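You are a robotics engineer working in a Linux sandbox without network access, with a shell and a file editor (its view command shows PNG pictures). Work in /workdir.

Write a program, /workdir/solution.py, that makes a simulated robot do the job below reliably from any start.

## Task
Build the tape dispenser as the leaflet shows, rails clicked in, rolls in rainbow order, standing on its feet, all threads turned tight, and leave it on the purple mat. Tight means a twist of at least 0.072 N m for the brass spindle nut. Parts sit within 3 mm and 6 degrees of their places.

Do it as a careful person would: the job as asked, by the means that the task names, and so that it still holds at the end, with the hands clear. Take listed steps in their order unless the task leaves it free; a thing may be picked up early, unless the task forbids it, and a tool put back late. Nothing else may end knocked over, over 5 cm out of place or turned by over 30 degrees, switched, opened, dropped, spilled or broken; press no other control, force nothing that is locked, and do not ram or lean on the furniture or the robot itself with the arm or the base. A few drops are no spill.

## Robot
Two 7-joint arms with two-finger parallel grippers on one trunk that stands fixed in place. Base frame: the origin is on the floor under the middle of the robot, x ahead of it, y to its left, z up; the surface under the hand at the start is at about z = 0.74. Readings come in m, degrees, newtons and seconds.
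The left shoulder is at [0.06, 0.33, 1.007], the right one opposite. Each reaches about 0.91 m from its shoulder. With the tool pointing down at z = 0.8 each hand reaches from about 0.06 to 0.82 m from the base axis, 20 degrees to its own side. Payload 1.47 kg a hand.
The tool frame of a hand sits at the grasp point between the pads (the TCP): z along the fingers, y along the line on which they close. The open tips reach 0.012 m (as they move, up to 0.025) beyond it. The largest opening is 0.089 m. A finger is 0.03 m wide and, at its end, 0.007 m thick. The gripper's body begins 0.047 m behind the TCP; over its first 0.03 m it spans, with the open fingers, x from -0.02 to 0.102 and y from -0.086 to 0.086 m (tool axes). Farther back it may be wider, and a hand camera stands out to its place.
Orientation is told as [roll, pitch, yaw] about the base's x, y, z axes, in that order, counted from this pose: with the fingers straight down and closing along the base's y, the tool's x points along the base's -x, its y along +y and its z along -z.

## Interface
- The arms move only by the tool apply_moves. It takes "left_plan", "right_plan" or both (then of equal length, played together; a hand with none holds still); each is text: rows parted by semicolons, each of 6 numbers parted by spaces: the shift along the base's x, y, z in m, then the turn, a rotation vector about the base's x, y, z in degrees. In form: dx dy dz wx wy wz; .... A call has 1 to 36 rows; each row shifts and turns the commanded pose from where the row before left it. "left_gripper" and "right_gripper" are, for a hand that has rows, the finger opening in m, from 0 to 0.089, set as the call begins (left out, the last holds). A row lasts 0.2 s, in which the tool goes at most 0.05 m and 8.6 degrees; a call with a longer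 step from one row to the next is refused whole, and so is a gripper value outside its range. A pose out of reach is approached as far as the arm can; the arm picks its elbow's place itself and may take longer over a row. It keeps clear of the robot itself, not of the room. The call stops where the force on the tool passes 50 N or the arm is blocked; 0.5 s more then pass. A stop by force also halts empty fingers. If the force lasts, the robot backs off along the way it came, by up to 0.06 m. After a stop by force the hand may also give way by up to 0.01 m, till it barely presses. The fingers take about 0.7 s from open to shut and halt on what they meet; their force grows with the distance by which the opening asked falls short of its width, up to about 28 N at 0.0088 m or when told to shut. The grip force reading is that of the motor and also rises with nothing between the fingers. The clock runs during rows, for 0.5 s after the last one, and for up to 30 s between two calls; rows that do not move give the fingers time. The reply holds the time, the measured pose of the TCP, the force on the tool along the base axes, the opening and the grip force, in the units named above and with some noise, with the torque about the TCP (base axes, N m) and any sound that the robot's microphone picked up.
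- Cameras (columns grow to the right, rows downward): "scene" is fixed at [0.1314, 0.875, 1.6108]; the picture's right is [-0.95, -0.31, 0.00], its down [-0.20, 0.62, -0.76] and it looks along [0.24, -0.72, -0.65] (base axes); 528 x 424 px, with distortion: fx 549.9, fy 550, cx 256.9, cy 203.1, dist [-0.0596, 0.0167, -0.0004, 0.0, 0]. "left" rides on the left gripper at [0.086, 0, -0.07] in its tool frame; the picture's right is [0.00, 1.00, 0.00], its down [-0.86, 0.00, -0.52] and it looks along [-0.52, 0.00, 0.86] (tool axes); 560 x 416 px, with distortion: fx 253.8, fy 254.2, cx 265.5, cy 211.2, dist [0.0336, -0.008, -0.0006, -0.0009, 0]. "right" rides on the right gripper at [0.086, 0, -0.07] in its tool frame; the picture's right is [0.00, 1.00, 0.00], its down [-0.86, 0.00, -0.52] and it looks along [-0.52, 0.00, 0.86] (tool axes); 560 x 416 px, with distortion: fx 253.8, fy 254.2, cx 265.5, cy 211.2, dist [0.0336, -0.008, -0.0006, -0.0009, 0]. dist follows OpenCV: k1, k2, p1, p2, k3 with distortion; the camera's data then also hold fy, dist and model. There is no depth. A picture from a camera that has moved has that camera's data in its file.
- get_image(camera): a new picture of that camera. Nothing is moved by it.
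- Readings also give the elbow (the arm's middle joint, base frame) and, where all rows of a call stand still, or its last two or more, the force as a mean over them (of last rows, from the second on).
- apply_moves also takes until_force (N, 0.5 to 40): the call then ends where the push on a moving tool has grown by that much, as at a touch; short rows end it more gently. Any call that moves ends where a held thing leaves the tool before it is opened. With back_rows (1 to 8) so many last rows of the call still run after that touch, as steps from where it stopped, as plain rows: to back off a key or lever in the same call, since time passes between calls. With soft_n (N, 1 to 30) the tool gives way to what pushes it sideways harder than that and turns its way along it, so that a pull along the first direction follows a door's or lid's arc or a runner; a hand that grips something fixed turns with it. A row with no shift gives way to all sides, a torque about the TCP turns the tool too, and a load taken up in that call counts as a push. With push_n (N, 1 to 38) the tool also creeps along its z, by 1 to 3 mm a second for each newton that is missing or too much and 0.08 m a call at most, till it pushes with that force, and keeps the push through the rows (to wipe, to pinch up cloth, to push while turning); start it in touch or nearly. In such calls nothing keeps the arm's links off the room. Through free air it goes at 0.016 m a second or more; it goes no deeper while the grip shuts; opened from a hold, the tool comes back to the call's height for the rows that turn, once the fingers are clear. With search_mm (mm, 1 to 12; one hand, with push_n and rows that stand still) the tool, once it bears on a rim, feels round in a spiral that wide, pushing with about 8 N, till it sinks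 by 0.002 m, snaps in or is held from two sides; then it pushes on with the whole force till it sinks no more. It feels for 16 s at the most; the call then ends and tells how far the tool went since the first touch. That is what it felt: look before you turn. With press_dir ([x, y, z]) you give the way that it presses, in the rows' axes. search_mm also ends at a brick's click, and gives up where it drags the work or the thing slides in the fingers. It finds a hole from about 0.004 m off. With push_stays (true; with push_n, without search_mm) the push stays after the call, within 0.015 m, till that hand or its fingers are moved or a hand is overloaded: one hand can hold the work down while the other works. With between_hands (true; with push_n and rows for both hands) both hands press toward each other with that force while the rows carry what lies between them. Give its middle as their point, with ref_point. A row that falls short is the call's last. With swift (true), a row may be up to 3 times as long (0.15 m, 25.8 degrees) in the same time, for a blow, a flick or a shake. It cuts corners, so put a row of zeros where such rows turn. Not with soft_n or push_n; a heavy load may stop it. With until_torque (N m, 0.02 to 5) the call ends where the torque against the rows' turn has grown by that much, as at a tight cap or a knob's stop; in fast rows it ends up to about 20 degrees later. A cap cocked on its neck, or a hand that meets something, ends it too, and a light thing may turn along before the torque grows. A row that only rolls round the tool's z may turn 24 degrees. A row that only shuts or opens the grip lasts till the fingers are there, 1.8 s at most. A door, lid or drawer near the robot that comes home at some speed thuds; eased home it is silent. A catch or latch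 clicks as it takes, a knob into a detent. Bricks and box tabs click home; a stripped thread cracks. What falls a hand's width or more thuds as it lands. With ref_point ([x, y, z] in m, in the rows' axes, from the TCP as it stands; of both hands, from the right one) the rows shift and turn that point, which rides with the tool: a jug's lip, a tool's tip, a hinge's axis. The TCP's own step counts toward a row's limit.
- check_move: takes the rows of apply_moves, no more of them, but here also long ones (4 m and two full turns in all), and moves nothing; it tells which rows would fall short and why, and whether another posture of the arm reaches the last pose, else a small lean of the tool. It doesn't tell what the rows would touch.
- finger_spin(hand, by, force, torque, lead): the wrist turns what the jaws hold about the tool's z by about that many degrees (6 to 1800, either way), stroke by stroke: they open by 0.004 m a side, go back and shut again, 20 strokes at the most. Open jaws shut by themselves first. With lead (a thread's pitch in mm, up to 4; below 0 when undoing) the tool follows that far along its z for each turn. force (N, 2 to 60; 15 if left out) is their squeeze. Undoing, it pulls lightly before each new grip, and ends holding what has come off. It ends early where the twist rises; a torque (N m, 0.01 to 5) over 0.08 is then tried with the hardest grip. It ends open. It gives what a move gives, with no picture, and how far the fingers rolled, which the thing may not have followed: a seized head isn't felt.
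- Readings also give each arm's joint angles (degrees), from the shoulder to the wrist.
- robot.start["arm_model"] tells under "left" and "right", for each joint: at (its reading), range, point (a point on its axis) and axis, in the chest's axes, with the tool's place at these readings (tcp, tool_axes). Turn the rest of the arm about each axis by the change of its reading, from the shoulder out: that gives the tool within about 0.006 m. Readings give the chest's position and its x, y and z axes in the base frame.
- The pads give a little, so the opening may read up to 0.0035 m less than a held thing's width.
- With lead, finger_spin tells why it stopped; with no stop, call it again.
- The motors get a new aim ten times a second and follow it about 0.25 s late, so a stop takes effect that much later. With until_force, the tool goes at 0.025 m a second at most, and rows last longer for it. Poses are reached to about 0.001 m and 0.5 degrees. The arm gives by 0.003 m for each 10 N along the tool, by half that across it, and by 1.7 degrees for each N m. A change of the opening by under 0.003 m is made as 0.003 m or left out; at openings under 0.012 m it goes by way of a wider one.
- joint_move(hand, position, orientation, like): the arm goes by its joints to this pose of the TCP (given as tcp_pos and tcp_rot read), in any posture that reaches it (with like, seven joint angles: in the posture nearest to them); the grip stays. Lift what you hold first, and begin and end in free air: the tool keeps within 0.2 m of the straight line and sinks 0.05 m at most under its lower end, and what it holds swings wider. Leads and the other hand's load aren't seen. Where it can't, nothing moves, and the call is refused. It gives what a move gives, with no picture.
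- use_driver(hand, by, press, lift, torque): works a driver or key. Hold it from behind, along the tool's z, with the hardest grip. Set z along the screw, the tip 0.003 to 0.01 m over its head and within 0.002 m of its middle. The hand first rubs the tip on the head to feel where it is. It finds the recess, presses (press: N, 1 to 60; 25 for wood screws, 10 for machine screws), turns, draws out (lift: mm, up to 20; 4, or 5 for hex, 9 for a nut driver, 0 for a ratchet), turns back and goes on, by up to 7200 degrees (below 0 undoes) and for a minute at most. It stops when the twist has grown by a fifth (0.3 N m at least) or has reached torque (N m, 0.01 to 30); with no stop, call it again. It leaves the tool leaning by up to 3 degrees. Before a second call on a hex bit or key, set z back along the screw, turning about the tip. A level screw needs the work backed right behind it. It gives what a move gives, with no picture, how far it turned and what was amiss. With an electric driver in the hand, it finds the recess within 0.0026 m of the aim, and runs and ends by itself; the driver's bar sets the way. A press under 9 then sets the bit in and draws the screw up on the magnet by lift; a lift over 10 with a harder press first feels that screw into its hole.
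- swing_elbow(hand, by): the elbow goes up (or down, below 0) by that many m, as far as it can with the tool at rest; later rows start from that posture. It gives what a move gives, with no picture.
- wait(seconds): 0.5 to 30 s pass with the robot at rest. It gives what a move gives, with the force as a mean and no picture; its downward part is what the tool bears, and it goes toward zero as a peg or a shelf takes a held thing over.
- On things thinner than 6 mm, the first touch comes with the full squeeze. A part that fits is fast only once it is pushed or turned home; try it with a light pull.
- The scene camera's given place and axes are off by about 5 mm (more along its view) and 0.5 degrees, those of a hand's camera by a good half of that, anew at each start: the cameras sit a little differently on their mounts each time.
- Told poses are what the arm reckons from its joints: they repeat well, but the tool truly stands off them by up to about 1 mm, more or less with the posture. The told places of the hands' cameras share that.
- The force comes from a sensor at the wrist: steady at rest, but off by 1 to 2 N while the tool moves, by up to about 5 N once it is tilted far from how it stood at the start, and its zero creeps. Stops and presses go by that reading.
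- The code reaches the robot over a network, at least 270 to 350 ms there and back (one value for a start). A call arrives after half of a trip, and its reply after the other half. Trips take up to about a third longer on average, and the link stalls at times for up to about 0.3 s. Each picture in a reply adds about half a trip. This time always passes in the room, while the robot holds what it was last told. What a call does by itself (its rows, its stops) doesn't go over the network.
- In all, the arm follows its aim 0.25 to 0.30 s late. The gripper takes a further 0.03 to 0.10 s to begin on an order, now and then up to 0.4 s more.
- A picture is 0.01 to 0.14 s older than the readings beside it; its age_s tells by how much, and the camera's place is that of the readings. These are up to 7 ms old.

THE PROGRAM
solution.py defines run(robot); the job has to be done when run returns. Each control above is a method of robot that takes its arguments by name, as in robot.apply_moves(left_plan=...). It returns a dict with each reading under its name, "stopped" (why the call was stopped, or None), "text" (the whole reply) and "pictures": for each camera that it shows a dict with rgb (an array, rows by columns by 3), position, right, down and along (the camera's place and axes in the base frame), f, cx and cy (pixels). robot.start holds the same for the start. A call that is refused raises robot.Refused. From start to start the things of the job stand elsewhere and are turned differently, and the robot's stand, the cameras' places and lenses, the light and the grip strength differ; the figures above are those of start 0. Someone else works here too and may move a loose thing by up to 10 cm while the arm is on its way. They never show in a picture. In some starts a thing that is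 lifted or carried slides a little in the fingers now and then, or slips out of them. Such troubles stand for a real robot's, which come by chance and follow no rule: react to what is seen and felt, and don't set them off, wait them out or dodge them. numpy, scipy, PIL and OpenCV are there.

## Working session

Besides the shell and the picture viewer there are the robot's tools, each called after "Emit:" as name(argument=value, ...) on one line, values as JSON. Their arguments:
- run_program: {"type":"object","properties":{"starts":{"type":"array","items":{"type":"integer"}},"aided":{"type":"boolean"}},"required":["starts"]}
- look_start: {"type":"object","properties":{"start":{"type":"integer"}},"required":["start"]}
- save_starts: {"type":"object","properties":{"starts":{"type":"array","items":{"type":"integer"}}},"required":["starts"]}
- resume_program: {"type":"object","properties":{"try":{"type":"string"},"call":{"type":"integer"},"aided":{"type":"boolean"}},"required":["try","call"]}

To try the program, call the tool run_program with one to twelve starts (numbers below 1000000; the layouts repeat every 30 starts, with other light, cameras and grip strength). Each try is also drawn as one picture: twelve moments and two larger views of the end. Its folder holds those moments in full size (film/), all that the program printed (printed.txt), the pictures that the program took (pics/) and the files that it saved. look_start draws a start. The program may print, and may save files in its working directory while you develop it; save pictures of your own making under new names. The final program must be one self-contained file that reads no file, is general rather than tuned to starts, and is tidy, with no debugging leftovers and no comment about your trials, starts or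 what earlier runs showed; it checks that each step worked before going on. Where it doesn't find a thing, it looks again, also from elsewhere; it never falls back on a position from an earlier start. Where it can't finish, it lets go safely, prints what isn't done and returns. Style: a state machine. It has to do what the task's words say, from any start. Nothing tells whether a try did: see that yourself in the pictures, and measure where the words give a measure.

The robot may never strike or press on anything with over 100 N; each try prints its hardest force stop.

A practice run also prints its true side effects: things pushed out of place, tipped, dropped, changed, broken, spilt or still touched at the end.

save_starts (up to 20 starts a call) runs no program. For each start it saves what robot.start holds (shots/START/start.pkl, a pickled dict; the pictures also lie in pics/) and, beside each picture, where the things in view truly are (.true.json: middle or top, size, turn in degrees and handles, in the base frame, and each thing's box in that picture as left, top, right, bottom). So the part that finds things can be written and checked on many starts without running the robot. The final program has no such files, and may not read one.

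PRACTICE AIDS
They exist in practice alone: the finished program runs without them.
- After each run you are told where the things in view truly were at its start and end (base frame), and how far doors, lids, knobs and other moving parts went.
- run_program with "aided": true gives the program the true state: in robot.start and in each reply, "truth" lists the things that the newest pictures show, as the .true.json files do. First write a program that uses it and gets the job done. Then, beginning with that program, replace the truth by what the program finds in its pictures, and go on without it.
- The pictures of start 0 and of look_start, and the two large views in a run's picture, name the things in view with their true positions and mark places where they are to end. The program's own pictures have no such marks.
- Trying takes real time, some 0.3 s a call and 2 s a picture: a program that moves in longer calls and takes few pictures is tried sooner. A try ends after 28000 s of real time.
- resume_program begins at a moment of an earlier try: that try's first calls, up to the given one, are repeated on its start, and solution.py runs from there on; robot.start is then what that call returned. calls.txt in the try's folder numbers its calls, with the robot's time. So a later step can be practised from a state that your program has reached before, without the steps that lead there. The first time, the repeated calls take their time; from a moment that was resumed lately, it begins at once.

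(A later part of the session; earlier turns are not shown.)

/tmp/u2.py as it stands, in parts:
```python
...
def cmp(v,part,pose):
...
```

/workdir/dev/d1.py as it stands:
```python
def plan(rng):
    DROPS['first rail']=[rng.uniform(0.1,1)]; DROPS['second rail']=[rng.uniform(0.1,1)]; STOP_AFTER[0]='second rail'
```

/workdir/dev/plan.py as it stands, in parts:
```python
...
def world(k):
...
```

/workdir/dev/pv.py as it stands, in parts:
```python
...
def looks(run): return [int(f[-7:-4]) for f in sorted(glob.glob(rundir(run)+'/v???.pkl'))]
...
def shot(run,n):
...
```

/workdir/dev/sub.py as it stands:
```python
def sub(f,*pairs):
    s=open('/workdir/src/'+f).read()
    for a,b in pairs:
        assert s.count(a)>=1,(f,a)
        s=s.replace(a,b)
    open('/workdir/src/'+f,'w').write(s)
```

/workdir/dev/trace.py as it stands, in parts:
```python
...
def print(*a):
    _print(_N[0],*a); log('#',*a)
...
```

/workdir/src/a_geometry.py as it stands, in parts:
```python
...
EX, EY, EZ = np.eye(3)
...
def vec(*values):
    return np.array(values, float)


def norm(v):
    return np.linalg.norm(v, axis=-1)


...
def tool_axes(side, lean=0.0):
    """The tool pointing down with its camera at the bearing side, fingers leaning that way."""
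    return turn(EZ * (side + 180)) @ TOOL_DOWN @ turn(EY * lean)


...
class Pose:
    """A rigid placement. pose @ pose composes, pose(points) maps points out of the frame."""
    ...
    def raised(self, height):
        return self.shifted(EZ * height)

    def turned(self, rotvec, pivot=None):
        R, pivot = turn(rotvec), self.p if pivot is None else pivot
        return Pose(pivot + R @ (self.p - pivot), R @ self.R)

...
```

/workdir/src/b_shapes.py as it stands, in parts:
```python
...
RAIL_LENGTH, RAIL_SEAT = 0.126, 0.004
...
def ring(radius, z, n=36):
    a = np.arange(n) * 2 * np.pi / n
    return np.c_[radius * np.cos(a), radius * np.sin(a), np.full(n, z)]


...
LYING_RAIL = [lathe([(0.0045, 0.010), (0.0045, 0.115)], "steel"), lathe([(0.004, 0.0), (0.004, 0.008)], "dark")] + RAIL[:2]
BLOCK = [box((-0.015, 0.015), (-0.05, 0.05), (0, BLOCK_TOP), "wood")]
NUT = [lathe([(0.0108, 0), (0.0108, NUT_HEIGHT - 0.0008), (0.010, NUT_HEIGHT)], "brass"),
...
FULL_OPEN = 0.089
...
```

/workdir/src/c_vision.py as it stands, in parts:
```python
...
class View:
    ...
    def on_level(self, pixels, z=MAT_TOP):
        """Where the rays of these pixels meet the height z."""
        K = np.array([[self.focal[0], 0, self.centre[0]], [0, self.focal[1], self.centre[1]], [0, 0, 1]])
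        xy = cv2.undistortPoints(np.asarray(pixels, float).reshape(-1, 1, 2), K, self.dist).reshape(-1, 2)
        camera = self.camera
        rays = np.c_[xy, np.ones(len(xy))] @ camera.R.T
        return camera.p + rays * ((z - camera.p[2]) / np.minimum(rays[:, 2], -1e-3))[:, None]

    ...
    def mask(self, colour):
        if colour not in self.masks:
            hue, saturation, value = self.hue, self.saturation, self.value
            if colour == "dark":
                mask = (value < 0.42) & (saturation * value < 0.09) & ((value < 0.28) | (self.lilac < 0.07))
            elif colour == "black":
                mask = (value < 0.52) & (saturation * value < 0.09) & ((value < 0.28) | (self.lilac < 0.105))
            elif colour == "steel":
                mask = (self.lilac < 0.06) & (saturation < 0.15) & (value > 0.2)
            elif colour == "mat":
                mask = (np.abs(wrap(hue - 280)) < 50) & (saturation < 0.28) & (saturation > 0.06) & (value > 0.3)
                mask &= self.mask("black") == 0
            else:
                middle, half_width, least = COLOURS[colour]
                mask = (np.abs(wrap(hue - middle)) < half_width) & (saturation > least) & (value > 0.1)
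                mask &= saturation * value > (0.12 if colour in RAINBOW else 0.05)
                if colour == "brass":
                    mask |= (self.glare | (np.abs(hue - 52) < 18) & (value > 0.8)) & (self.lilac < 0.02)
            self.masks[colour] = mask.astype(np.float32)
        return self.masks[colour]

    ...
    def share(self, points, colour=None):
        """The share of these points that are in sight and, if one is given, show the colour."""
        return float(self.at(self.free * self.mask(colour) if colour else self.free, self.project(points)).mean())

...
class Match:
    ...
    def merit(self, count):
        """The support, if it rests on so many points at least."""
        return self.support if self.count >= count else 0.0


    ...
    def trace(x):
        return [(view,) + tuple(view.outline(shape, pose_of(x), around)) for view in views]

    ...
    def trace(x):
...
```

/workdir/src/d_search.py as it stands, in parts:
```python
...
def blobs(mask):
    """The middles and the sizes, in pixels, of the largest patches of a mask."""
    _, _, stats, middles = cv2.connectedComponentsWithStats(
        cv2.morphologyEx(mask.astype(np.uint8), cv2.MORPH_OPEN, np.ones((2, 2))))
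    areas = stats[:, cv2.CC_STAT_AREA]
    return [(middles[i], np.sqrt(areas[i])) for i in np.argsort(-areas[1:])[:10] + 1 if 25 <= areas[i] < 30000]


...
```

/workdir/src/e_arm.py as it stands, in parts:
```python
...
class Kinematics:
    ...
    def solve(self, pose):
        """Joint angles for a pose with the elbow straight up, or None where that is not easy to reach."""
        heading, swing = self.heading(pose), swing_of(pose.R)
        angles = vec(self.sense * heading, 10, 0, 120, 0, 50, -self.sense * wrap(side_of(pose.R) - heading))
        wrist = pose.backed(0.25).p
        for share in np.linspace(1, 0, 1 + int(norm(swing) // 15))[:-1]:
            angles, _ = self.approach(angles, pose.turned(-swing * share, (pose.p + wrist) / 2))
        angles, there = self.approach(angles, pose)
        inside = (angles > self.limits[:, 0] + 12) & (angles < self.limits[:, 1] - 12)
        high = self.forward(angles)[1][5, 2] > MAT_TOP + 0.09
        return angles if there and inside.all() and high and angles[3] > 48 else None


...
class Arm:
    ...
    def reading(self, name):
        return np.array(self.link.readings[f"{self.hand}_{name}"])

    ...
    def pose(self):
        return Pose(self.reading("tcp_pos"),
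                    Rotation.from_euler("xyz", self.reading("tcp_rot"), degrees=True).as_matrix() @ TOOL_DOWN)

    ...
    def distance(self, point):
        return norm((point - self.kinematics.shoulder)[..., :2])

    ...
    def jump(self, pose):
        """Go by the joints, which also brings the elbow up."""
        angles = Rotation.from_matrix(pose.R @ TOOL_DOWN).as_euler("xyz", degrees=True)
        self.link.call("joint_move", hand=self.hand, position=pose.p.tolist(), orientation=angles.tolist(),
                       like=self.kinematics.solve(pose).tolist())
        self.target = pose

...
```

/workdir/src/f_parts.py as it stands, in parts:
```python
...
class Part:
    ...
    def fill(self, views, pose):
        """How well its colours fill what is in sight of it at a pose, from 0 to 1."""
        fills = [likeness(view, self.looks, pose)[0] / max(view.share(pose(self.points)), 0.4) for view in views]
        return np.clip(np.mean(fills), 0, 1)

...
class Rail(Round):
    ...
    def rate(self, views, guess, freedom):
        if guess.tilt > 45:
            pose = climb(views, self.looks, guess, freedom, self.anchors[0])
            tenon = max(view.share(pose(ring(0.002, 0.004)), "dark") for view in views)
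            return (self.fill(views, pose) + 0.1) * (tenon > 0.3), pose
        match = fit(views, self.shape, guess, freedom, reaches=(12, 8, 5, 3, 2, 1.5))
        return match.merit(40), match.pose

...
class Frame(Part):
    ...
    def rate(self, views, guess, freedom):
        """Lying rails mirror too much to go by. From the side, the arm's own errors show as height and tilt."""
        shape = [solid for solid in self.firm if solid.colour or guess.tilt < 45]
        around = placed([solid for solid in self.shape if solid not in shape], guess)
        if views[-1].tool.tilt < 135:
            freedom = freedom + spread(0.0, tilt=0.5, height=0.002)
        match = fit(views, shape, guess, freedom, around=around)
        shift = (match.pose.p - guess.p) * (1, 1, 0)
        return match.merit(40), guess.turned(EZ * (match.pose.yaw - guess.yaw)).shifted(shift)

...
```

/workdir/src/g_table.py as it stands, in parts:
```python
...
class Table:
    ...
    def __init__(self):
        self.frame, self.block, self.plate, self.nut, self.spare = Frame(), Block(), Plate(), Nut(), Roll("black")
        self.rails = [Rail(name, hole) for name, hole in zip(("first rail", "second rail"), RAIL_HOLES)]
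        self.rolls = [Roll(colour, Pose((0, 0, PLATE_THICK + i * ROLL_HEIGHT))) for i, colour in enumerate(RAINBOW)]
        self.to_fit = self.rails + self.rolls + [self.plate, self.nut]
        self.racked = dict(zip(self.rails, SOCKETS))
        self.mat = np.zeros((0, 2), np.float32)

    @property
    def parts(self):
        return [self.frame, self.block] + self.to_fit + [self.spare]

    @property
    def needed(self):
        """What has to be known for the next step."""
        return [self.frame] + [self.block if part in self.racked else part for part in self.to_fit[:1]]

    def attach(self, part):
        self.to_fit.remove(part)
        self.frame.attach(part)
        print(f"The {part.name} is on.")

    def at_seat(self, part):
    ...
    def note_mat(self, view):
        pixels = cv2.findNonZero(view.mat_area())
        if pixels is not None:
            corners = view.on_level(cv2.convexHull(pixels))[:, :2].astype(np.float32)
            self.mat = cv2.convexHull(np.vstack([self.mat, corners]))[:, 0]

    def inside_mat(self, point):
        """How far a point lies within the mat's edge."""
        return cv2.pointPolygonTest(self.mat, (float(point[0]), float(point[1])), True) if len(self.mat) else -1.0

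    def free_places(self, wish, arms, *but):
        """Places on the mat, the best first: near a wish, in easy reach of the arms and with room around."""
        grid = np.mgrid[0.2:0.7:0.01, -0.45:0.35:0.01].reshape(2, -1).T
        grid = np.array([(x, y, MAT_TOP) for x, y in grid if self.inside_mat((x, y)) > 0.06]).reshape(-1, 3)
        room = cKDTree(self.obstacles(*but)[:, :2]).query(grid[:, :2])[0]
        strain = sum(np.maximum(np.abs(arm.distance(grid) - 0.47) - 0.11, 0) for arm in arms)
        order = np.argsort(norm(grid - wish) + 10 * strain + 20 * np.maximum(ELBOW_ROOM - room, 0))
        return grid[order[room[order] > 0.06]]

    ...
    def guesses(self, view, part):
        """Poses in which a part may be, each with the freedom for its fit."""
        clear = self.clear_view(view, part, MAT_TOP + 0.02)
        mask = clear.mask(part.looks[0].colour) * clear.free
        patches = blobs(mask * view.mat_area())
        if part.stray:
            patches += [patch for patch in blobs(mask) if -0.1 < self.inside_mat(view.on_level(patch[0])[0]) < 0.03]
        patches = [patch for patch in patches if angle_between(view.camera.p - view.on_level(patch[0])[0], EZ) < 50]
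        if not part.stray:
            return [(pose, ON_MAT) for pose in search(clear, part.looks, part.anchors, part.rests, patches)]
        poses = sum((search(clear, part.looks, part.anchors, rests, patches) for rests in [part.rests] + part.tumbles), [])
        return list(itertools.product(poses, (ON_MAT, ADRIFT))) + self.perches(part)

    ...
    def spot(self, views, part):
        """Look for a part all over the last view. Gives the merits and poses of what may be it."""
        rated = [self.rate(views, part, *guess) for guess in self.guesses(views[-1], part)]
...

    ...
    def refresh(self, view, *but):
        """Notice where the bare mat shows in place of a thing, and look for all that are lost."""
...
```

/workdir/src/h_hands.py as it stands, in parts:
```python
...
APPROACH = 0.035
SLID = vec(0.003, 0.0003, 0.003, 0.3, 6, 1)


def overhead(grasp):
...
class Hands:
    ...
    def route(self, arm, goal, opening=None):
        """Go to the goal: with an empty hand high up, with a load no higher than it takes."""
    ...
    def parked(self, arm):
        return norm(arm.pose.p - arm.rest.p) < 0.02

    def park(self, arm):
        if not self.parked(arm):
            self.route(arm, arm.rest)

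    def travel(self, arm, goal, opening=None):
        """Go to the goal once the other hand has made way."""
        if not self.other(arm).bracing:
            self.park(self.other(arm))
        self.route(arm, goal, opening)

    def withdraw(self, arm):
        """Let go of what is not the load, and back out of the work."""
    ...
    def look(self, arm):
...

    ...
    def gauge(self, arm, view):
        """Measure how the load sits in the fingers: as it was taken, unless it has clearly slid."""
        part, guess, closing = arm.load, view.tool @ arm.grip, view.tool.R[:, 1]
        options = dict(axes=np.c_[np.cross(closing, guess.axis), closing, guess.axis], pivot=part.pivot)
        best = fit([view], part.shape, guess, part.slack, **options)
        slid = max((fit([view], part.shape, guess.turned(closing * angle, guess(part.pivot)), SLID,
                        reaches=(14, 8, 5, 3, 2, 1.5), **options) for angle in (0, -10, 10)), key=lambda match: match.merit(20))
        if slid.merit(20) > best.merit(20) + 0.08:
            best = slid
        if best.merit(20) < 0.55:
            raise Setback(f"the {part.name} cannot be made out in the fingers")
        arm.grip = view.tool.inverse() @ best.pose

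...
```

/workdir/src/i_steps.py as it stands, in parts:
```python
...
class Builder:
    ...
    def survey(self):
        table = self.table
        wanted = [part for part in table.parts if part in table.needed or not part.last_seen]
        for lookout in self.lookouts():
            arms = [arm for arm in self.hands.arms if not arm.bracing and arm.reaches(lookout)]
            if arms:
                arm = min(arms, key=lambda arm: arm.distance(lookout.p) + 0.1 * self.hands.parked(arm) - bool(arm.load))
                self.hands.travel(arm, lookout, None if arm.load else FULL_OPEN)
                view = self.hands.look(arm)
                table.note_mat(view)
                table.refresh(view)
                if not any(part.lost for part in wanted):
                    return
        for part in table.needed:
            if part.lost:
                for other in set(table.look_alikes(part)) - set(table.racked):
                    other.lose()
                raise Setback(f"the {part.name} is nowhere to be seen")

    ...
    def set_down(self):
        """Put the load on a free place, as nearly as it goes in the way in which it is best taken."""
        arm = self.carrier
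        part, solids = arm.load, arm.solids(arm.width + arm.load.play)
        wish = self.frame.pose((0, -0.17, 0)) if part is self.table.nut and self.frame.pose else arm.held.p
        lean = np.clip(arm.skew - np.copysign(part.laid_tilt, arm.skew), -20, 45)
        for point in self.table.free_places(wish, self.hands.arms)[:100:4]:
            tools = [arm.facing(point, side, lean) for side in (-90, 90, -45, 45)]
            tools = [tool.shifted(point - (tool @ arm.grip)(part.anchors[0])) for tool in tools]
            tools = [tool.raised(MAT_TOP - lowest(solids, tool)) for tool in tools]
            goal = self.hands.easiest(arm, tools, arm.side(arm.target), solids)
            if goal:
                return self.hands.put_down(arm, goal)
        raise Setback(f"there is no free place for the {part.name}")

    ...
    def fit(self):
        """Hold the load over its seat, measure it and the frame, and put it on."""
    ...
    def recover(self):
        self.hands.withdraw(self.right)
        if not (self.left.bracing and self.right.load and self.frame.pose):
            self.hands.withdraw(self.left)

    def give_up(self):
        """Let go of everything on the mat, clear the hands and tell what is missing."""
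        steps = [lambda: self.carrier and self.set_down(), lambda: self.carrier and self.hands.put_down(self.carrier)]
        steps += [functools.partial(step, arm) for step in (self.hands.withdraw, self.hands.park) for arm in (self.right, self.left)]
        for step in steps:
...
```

View /tmp/a.png

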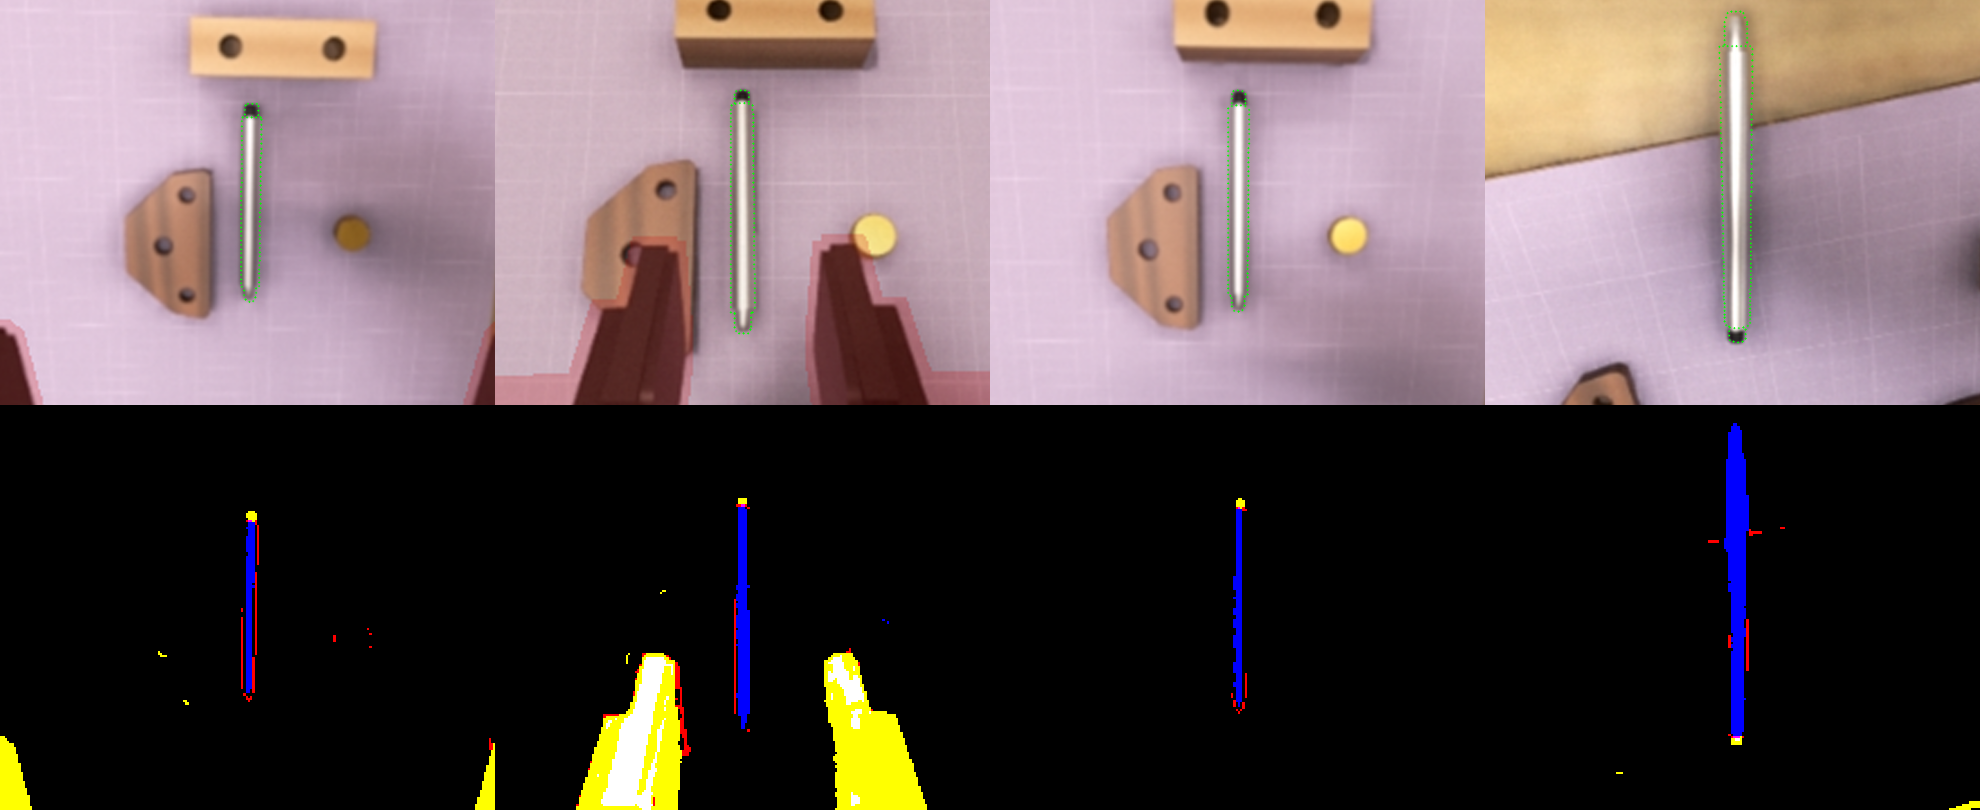

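```bash
cd /workdir && grep -n "" runs/023_start9/trace.txt | sed -n '/^[0-9]*:31[0-9] /,/^[0-9]*:328 /p' | cut -c1-420 | head -40; grep -h "body" runs/*/trace.txt | cut -c1-330 | awk '{print $1,$4,$5,$6,$7,$8,$9,$10,$11,$12,$13}' | sort -k4 | uniq -f1 | head -20
```

```text
405:310 t506 apply r 13 {'right_gripper': 0.089} [0.1878, -0.1489, 1.0193] [0.0, 16.7, 179.6] F [-0.3, -0.4, 0.0] T [0.04, -0.04, 0.03] w 0.0888 0.0 q [-100, 62, 175, 154, -21, 84, 79]  
406:311 LOOK right None 
407:   settle second rail True 0.69 0.65  [ 0.16   -0.3728  0.758 ] err [297.8  41.8  -0.2] tilt 90/90.0
408:== FETCH after call 311 t506 cpu 13
409:312 t512 apply r 13 {} [0.3293, -0.4616, 0.999] [0.1, -0.1, 179.7] F [-0.3, -0.6, 0.0] T [0.1, -0.04, 0.01] w 0.0888 0.1 q [-110, 88, 133, 136, -55, 117, 36]  
410:313 t518 apply l 24 {'left_gripper': 0.028999999999999998} [0.1577, -0.2384, 0.9378] [0.1, 45.1, 90.7] F [0.2, 0.4, -0.1] T [-0.06, 0.05, -0.04] w 0.0288 0.1 q [119, 9, -34, 127, 86, 6, -85]  
411:314 LOOK left None 
412:   settle second rail True 0.65 0.78 0.72 raw 0.71 moved [  3.7 153.9   0. ] err [ 313.5 -108.8   -0.2] tilt 90/90.0
413:315 t523 apply l 10 {'left_gripper': 0.028999999999999998} [0.1319, -0.1249, 0.9357] [-0.2, 0.0, 108.9] F [0.2, 0.5, -0.1] T [-0.08, 0.04, -0.02] w 0.0288 0.1 q [127, 0, -46, 122, 0, 58, 10]  
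414:316 LOOK left None 
415:   settle second rail False 0.00 raw 0.57  
416:   LOSE second rail
417:# Setback: the second rail is not where it was.
418:== RECOVER after call 316 t523 cpu 15
419:== SURVEY after call 316 t523 cpu 15
420:317 t529 apply l 21 {} [0.3293, 0.4627, 1.0005] [0.2, 0.0, -180.0] F [0.1, 0.3, 0.1] T [-0.05, 0.01, -0.01] w 0.0288 0.0 q [62, -79, -49, 137, -51, 108, 29]  
421:318 t533 apply r 13 {'right_gripper': 0.089} [0.1877, -0.1609, 1.02] [-0.1, 17.1, 180.0] F [0.0, -0.6, 0.1] T [0.08, 0.0, 0.04] w 0.0888 0.1 q [-90, 66, 169, 155, -27, 89, 86]  
422:319 LOOK right None 
423:   settle second rail True 0.69 0.69 0.65  [ 0.1555 -0.3537  0.758 ] err [297.8  22.8  -0.2] tilt 90/90.0
424:== FETCH after call 319 t533 cpu 17
425:320 t539 apply r 13 {} [0.329, -0.4632, 1.0003] [-0.1, 0.0, -179.9] F [0.0, -0.2, 0.0] T [0.04, 0.0, 0.02] w 0.0888 0.1 q [-104, 94, 135, 135, -58, 123, 39]  
426:321 t545 apply l 24 {'left_gripper': 0.028999999999999998} [0.1635, -0.218, 0.9372] [-0.2, 45.0, 86.4] F [-0.1, 0.5, -0.1] T [-0.07, 0.02, 0.01] w 0.0288 0.1 q [174, -32, -102, 131, -83, 8, 45]  
427:322 LOOK left None 
428:   settle second rail False 0.00 raw 0.64  
429:   LOSE second rail
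430:# Setback: the second rail is not where it was.
431:== RECOVER after call 322 t545 cpu 17
432:== SURVEY after call 322 t545 cpu 17
433:323 t552 apply l 24 {} [0.3292, 0.4627, 1.0012] [-0.2, 0.1, -179.7] F [0.1, 0.2, 0.4] T [-0.04, 0.02, 0.0] w 0.0288 0.1 q [61, -79, -49, 137, -51, 107, 29]  
434:324 t555 apply r 10 {'right_gripper': 0.089} [0.193, -0.2965, 1.0193] [-0.1, 16.5, 179.8] F [-0.2, -0.6, -0.3] T [0.08, -0.04, 0.03] w 0.0888 0.0 q [-124, 94, 174, 161, -20, 103, 50]  ["right hand out of reach, approached as far as the arm can: row 8 (row 8: the arm would meet the robot's body; short by 0.007 m and 1.0 degrees)"]
435:325 t556 apply r 2 {} [0.1921, -0.2959, 1.0197] [-0.2, 16.5, 179.8] F [-0.1, -0.5, -0.3] T [0.07, -0.03, 0.03] w 0.0888 0.1 q [-124, 94, 174, 161, -20, 103, 50]  ["right hand out of reach, approached as far as the arm can: row 1 (row 1: the arm would meet the robot's body; short by 0.006 m and 0.0 degrees)"]
436:# Setback: the right hand did not get through.
437:== RECOVER after call 325 t556 cpu 17
438:== SURVEY after call 325 t556 cpu 17
439:326 t557 apply r 4 {'right_gripper': 0.089} [0.192, -0.2961, 1.0206] [-0.2, 16.5, 179.8] F [0.1, -0.3, -0.4] T [0.05, 0.01, 0.02] w 0.0888 0.1 q [-124, 94, 174, 161, -20, 103, 50]  ["right hand out of reach, approached as far as the arm can: row 2 (row 2: the arm would meet the robot's body; short by 0.005 m and 1.0 degrees)"]
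440:327 t558 apply r 2 {} [0.192, -0.2961, 1.0205] [-0.2, 16.5, 179.8] F [0.2, -0.4, -0.5] T [0.06, 0.01, 0.02] w 0.0888 0.0 q [-124, 94, 174, 161, -20, 103, 50]  ["right hand out of reach, approached as far as the arm can: row 1 (row 1: the arm would meet the robot's body; short by 0.006 m and 1.0 degrees)"]
441:# Setback: the right hand did not get through.
442:== RECOVER after call 327 t558 cpu 17
443:== SURVEY after call 327 t558 cpu 17
444:328 t559 apply r 4 {'right_gripper': 0.089} [0.192, -0.2961, 1.0205] [-0.2, 16.5, 179.8] F [0.1, -0.3, -0.4] T [0.03, 0.01, 0.02] w 0.0888 0.1 q [-124, 94, 174, 161, -20, 103, 50]  ["right hand out of reach, approached as far as the arm can: row 1 (row 1: the arm would meet the robot's body; short by 0.005 m and 1.0 degrees)"]
328 r 4 {'right_gripper': 0.089} [0.192, -0.2961, 1.0205] [-0.2, 16.5, 179.8]
326 r 4 {'right_gripper': 0.089} [0.192, -0.2961, 1.0206] [-0.2, 16.5, 179.8]
324 r 10 {'right_gripper': 0.089} [0.193, -0.2965, 1.0193] [-0.1, 16.5, 179.8]
327 r 2 {} [0.192, -0.2961, 1.0205] [-0.2, 16.5, 179.8] F
325 r 2 {} [0.1921, -0.2959, 1.0197] [-0.2, 16.5, 179.8] F
```

```bash
cd /workdir && python - <<'E'
import re,glob,numpy as np
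for f in sorted(glob.glob('runs/02[123]*/trace.txt')):
    Q={'l':[],'r':[]}
    for l in open(f):
        m=re.match(r'\d+ t\d+ \w+ (\w) .* q (\[[^\]]*\])',l)
        if m: Q[m[1]].append(eval(m[2]))
    print(f[5:17],*[ '%s q2 %s q3 %s q4 %s q6 %s|'%(h,*[(int(np.min(Q[h],0)[i]),int(np.max(Q[h],0)[i])) for i in (1,2,3,5)]) for h in 'lr'])
E
python - <<'E'
exec(open('/workdir/dev/plan.py').read())
b=world(9); a=b.right
print(a.kinematics.limits)
for x in(0.19,0.22,0.25,0.28,0.33):
    print(x,[a.kinematics.solve(Pose((x,y,1.02),tool_axes(0,17))) for y in(-0.3,-0.15)])
print(b.table.mat)
E
```

```text
021_start1/t l q2 (-75, 46) q3 (-49, 36) q4 (84, 143) q6 (35, 104)| r q2 (-61, 99) q3 (-21, 141) q4 (84, 158) q6 (33, 122)|
022_start11/ l q2 (-52, 50) q3 (-43, 80) q4 (64, 143) q6 (39, 84)| r q2 (-95, 60) q3 (-117, 41) q4 (55, 143) q6 (49, 125)|
022_start14/ l q2 (-42, 51) q3 (-36, 45) q4 (75, 144) q6 (32, 82)| r q2 (-62, 37) q3 (-123, 52) q4 (83, 143) q6 (33, 92)|
022_start20/ l q2 (-62, 51) q3 (-48, 65) q4 (73, 150) q6 (27, 92)| r q2 (-46, 55) q3 (-2, 94) q4 (99, 148) q6 (28, 80)|
022_start29/ l q2 (-38, 52) q3 (-21, 44) q4 (59, 143) q6 (32, 87)| r q2 (-49, 42) q3 (-46, 47) q4 (66, 143) q6 (36, 81)|
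022_start3/t l q2 (-88, 54) q3 (-64, 53) q4 (72, 143) q6 (34, 117)| r q2 (-68, 32) q3 (-102, 44) q4 (91, 150) q6 (33, 91)|
022_start8/t l q2 (-51, 45) q3 (-42, 39) q4 (80, 143) q6 (36, 84)| r q2 (-38, 47) q3 (-5, 64) q4 (72, 143) q6 (38, 77)|
023_start25/ l q2 (-39, -35) q3 (-1, 42) q4 (138, 143) q6 (58, 77)| r q2 (-52, 47) q3 (-10, 150) q4 (101, 151) q6 (27, 77)|
023_start4/t l q2 (-42, -35) q3 (-1, 32) q4 (138, 144) q6 (58, 77)| r q2 (-43, 90) q3 (0, 126) q4 (90, 161) q6 (27, 109)|
023_start9/t l q2 (-79, 35) q3 (-102, 35) q4 (83, 144) q6 (6, 108)| r q2 (-48, 94) q3 (-1, 175) q4 (105, 161) q6 (55, 123)|
0 2.0s move r L 0.62 R 0.36 r-81>-86 r134>143 r-56>-57 r-61>-57 r-53>-62 r-65>-62 r-56>-57 r-57>-62 l21>17 r7>-60 r128>122
1 2.0s move r L 0.58 R 0.32 r-78>-78 r152>147 r-50>-49 l29>34 r-47>-54 r-60>-54 r-51>-49 l42>39 l37>39 r8>-54 r130>130
2 1.9s move r L 0.58 R 0.45 r-77>-79 r138>142 r-55>-54 l15>18 l18>18 l28>18 l22>18 l24>23 l22>23 r-6>-58 r142>125
3 1.9s move r L 0.58 R 0.43 r-71>-64 r158>153 r-35>-44 l34>40 l37>40 r-46>-39 l40>40 l29>30 l27>30 r-2>-44 r133>135
4 1.8s L 0.52 R 0.50 r-71>-65 r159>154 l45>46 l38>41 l40>41 l40>46 l47>41 l44>46 l44>46 r-21>-39 r131>135
5 1.9s L 0.53 R 0.48 r-68>-63 r148>161 l34>44 l42>44 l44>44 l43>39 l36>39 l33>44 l48>39 r-22>-40 r136>137
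6 1.8s L 0.61 R 0.48 r-60>-54 r156>161 r-27>-32 l48>45 l36>40 r-37>-27 l41>40 l42>45 l40>45 r-8>-29 r131>112
7 2.0s move r L 0.57 R 0.44 r-90>-85 r140>141 r-70>-60 l16>20 l19>20 l30>20 l23>20 l26>15 l24>15 r-7>-60 r129>159
8 1.9s move r L 0.58 R 0.57 r-70>-78 r159>151 l21>17 l20>22 l21>22 l18>17 l26>22 l13>22 l13>22 r-14>-49 r131>132
9 1.8s L 0.56 R 0.52 r-68>-61 r148>154 l45>45 l40>40 l42>40 l40>45 l33>45 l32>40 l47>35 r-18>-35 r135>140
10 2.1s move r L 0.62 R 0.29 r-88>-80 r143>142 r-62>-62 r-69>-62 r-75>-62 r-72>-67 r-63>-62 r-65>-67 r-59>-67 r13>-64 r136>152
11 2.0s move r L 0.62 R 0.46 r-55>-64 r159>160 r-31>-38 l34>39 l37>39 r-42>-33 l39>39 l30>39 l28>39 r0>-37 r133>141
12 1.8s move r L 0.58 R 0.49 r-61>-65 r153>159 l29>35 l28>40 l30>40 l40>40 l35>40 l38>35 l37>35 r-7>-40 r141>135
13 1.8s move r L 0.60 R 0.44 r-70>-61 r159>158 r-32>-40 l34>31 l37>31 r-43>-45 l40>31 l30>31 l28>31 r-1>-42 r134>139
14 1.7s move r L 0.58 R 0.47 r-77>-80 r153>148 l16>22 l14>17 l17>17 l27>17 l21>17 l24>22 l22>22 r-4>-57 r142>125
15 1.9s move r L 0.48 R 0.51 r-77>-74 r152>154 r-55>-48 l27>34 l31>34 r-51>-48 r-42>-43 l40>39 l36>39 r11>-48 r129>136
16 1.8s move r L 0.58 R 0.40 r-87>-88 r143>138 r-68>-63 l20>18 l24>18 l18>23 l27>18 l16>18 l13>18 r0>-62 r133>156
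17 1.8s move r L 0.58 R 0.37 r-85>-90 r130>140 r-68>-65 l22>19 l27>19 r-63>-65 l14>24 l18>19 l15>19 r0>-65 r136>154
18 1.9s move r L 0.62 R 0.44 r-66>-67 r148>157 r-29>-36 l37>32 l40>32 r-40>-41 l28>37 l33>32 l31>32 r1>-39 r138>143
19 1.8s move r L 0.59 R 0.36 r-67>-72 r147>149 r-50>-47 l26>40 r-47>-42 r-46>-47 r-52>-47 l38>35 l34>35 r9>-48 r139>127
20 1.8s L 0.57 R 0.50 r-51>-54 r150>156 r-32>-28 l43>42 l47>42 l43>47 l51>42 l51>47 l50>47 r-11>-30 r139>111
21 1.9s move r L 0.58 R 0.42 r-71>-67 r158>161 r-50>-41 l34>39 l38>39 r-46>-41 l41>39 l30>39 l28>39 r-1>-46 r133>133
22 1.9s move r L 0.54 R 0.50 r-66>-64 r149>160 r-42>-37 l38>40 l42>40 r-54>-42 l29>35 l35>30 l32>30 r5>-43 r139>137
23 1.8s move r L 0.58 R 0.42 r-89>-79 r141>137 r-68>-64 l18>16 l22>16 l31>16 l25>16 l14>16 l26>21 r0>-61 r131>155
24 1.8s move r L 0.58 R 0.47 r-77>-79 r152>149 r-56>-53 l14>18 l17>18 l27>18 l21>18 l23>23 l22>23 r-7>-57 r141>126
25 1.8s L 0.60 R 0.51 r-48>-52 r152>159 r-14>-30 l45>42 l49>42 l44>47 l52>42 l39>42 l52>47 r-6>-26 r141>114
26 1.8s move r L 0.58 R 0.40 r-87>-86 r143>140 r-67>-61 l19>20 l23>20 l17>25 l26>20 l15>20 l12>20 r-3>-62 r133>158
27 1.8s move r L 0.58 R 0.39 r-85>-87 r145>139 r-66>-62 l22>20 l26>20 r-61>-62 l13>25 l18>20 l15>20 r0>-63 r136>157
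28 1.8s move r L 0.58 R 0.49 r-78>-75 r151>143 l28>20 l27>25 l14>20 l24>20 l18>20 l21>15 l20>15 r-10>-55 r139>160
29 1.8s move r L 0.58 R 0.49 r-61>-64 r153>160 l43>31 l28>31 l30>31 l40>31 l34>31 l38>36 l37>36 r-8>-40 r141>136
[[-175.  175.]
 [-116.  118.]
 [-175.  175.]
 [  -3.  181.]
 [-175.  175.]
 [ -95.  178.]
 [-175.  175.]]
0.19 [array([ 28.5178, -94.7214,   0.    , 162.5885,  -8.0814,  97.0331,  26.4596]), array([ 71.2413, -61.7541,   0.    , 155.0447, -16.2717,  81.4412,  72.9292])]
0.22 [array([ 18.7294, -87.7874,   0.    , 162.6879,  -5.3828,  88.9461,  18.0464]), array([ 62.6784, -58.9006,   0.    , 154.5383, -15.4799,  76.8457,  65.215 ])]
0.25 [array([ 13.8913, -80.0534,   0.    , 161.9444,  -4.0636,  81.6039,  13.8858]), array([ 55.2427, -55.0904,   0.    , 153.4759, -14.6088,  72.2749,  58.5525])]
0.28 [array([ 11.0203, -71.9886,   0.    , 160.4589,  -3.3139,  74.8572,  11.4026]), array([ 48.9388, -50.5758,   0.    , 151.8592, -13.7565,  67.942 ,  52.8952])]
0.33 [array([  8.1953, -58.606 ,   0.    , 156.5329,  -2.6235,  65.2681,   8.9266]), array([ 40.6264, -42.1128,   0.    , 147.9965, -12.4815,  61.6232,  45.3385])]
[[ 0.2521 -0.4248]
 [ 0.6121 -0.4311]
 [ 0.6259  0.3588]
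 [ 0.2659  0.3651]]
```

```bash
cd /workdir && cat dev/sub.py && python - <<'E'
exec(open('dev/sub.py').read())
sub('src/f_parts.py',
('''            tenon = max(view.share(pose(ring(0.002, 0.004)), "dark") for view in views)
            return (self.fill(views, pose) + 0.1) * (tenon > 0.3), pose
''','''            ends = [sum(view.share(pose(TENON + EZ * z), "dark") for view in views) for z in (0, RAIL_LENGTH - 0.008)]
            return (self.fill(views, pose) + 0.1) * (ends[0] > ends[1] + 0.08), pose
'''),
("views[-1].tool.tilt < 135","views[-1].tool.tilt < 150"))
sub('src/b_shapes.py',
('''BLOCK = [''','''TENON = np.vstack([ring(0.002, z, 8) for z in (-0.002, 0.001, 0.004, 0.007)])
BLOCK = ['''))
sub('src/c_vision.py',
('''(saturation < 0.15) & (value > 0.2)''','''(saturation < 0.15) & (value > 0.35)'''))
sub('src/g_table.py',
('''            patches += [patch for patch in blobs(mask) if -0.1 < self.inside_mat(view.on_level(patch[0])[0]) < 0.03]
''','''            patches += [patch for patch in blobs(mask) if self.beside_mat(view.on_level(patch[0])[0])]
'''),
('''    def free_places(''','''    def beside_mat(self, point):
        """Whether a point lies about the mat's far edge or sides. At its near edge the table ends."""
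        return self.inside_mat(point) < 0.03 and self.inside_mat(point - 0.06 * EX) > -0.05

    def free_places('''))
sub('src/e_arm.py',
('''and high and angles[3] > 48 else''','''and high and angles[1] > -72 and angles[3] > 48 else'''),
('''    @property
    def held(self):''','''    @property
    def twisted(self):
        """Whether the upper arm has rolled far from where the elbow is straight up."""
        return abs(self.reading("joint angles")[2]) > 75

    @property
    def held(self):'''))
sub('src/h_hands.py',
('''            self.route(arm, arm.rest)

''','''            self.route(arm, arm.rest)
            if arm.twisted and not arm.load:
                with contextlib.suppress(Setback):
                    arm.jump(arm.rest)

'''),
('''        slid = max((fit([view], part.shape, guess.turned(closing * angle, guess(part.pivot)), SLID,
                        reaches=(14, 8, 5, 3, 2, 1.5), **options) for angle in (0, -10, 10)), key=lambda match: match.merit(20))
''','''        starts = [guess.turned(closing * angle, guess(part.pivot)).raised(-drop) for angle, drop in SLIDES]
        slid = max((fit([view], part.shape, start, SLID, reaches=(14, 8, 5, 3, 2, 1.5), **options) for start in starts),
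                   key=lambda match: match.merit(20))
'''),
('''SLID = vec(0.003, 0.0003, 0.003, 0.3, 6, 1)
''','''SLID = vec(0.003, 0.0003, 0.003, 0.3, 6, 1)
SLIDES = ((0, 0), (-10, 0), (10, 0), (0, 0.008), (0, 0.016))
'''))
sub('src/i_steps.py',
('''for side in (-90, 90, -45, 45)]''','''for side in (-90, 90)]'''),
('''            if arms:
                arm = min(arms, key=lambda arm: arm.distance(lookout.p) + 0.1 * self.hands.parked(arm) - bool(arm.load))
                self.hands.travel(arm, lookout, None if arm.load else FULL_OPEN)
                view = self.hands.look(arm)
                table.note_mat(view)
                table.refresh(view)
                if not any(part.lost for part in wanted):
                    return
''','''            if arms:
                arm = min(arms, key=lambda arm: arm.distance(lookout.p) + 0.1 * self.hands.parked(arm) - bool(arm.load))
                with contextlib.suppress(Setback):
                    self.hands.travel(arm, lookout, None if arm.load else FULL_OPEN)
                view = self.hands.look(arm)
                table.note_mat(view)
                table.refresh(view)
                if not any(part.lost for part in wanted):
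                    return
'''),
('''            self.hands.withdraw(self.left)

    def give_up''','''            self.hands.withdraw(self.left)
        for arm in self.hands.arms:
            if arm.twisted and not (arm.load or arm.bracing):
                self.hands.park(arm)

    def give_up'''))
E
cat > /tmp/w2.py <<'E'
exec(open('/tmp/u2.py').read())
for R in('023_start9','023_start25','023_start4'):
  for n in looks(R):
    v=shot(R,n); t=v.table
    tr=[x for x in v.d['truth'] if x['name']=='tape rail' and x['tilt']>45]
    if not tr or v.load: continue
    r=[r for r in t.rails if r.stray]
    if not r: continue
    r=r[0]; r.pose=None; t0=time.time()
    rated=t.spot([v],r)
    print(R,n,'%.1fs'%(time.time()-t0),['%.2f %s'%(m,cmp(v,r,p)) for m,p in sorted(rated,key=lambda e:-e[0])[:1]],['%.2f'%m for m,p in rated if norm(p(r.anchors[0])-tr[0]['centre'])>0.01])
E
python /tmp/w2.py 2>&1 | awk 'NR<14 || NR%4==0' | cut -c1-170
```

```text
def sub(f,*pairs):
    s=open('/workdir/src/'+f).read()
    for a,b in pairs:
        assert s.count(a)>=1,(f,a)
        s=s.replace(a,b)
    open('/workdir/src/'+f,'w').write(s)
023_start9 295 0.5s ['0.77 err [ 0.8  0.3 -0.2] tilt 90/90.0'] []
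023_start9 298 0.1s [] []
023_start9 300 0.0s [] []
023_start9 302 0.6s [] []
023_start9 305 1.3s ['0.77 err [ 289.6 -119.8   -0.2] tilt 90/90.0'] ['0.75', '0.69', '0.77', '0.69']
023_start9 308 0.1s [] []
023_start9 311 1.4s ['0.69 err [297.8  41.8  -0.2] tilt 90/90.0'] ['0.69', '0.65']
023_start9 314 0.9s ['0.78 err [ 313.5 -108.8   -0.2] tilt 90/90.0'] ['0.72', '0.68', '0.78', '0.71']
023_start9 316 0.0s [] []
023_start9 319 1.4s ['0.69 err [297.8  22.8  -0.2] tilt 90/90.0'] ['0.69', '0.65', '0.69', '0.64']
023_start9 322 0.4s [] []
023_start25 26 1.7s ['0.86 err [-1.1  0.  -0.2] tilt 90/90.0'] []
023_start25 28 1.5s ['0.95 err [-1.1  0.5 -0.2] tilt 90/90.0'] []
023_start25 42 0.7s ['0.81 err [-2.   0.2 -0.2] tilt 90/90.0'] []
023_start25 58 1.0s ['0.78 err [-1.   0.2 -0.2] tilt 90/90.0'] []
023_start25 82 0.8s ['0.80 err [-0.7  0.2 -0.2] tilt 90/90.0'] []
023_start25 98 0.7s ['0.82 err [-0.1  0.5 -0.2] tilt 90/90.0'] []
023_start25 112 1.0s ['0.80 err [-1.1 -0.1 -0.2] tilt 90/90.0'] []
023_start25 136 1.3s ['0.82 err [ 1.1 -0.2 -0.2] tilt 90/90.0'] []
023_start25 152 0.6s ['0.79 err [ 0.1 -0.3 -0.2] tilt 90/90.0'] []
023_start25 168 0.6s ['0.93 err [34.3  0.7 54.8] tilt 90/103.3'] ['0.93']
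023_start25 192 0.8s ['0.76 err [ 1.4 -0.2 -0.2] tilt 90/90.0'] []
023_start4 26 1.0s ['0.81 err [-0.9  1.5 -0.2] tilt 90/90.0'] []
023_start4 58 1.2s ['0.84 err [ 1.7 -0.5 -0.2] tilt 90/90.0'] []Traceback (most recent call last):
  File "<stdin>", line 2, in <module>
  File "<string>", line 2, in sub
FileNotFoundError: [Errno 2] No such file or directory: '/workdir/src/src/f_parts.py'
```

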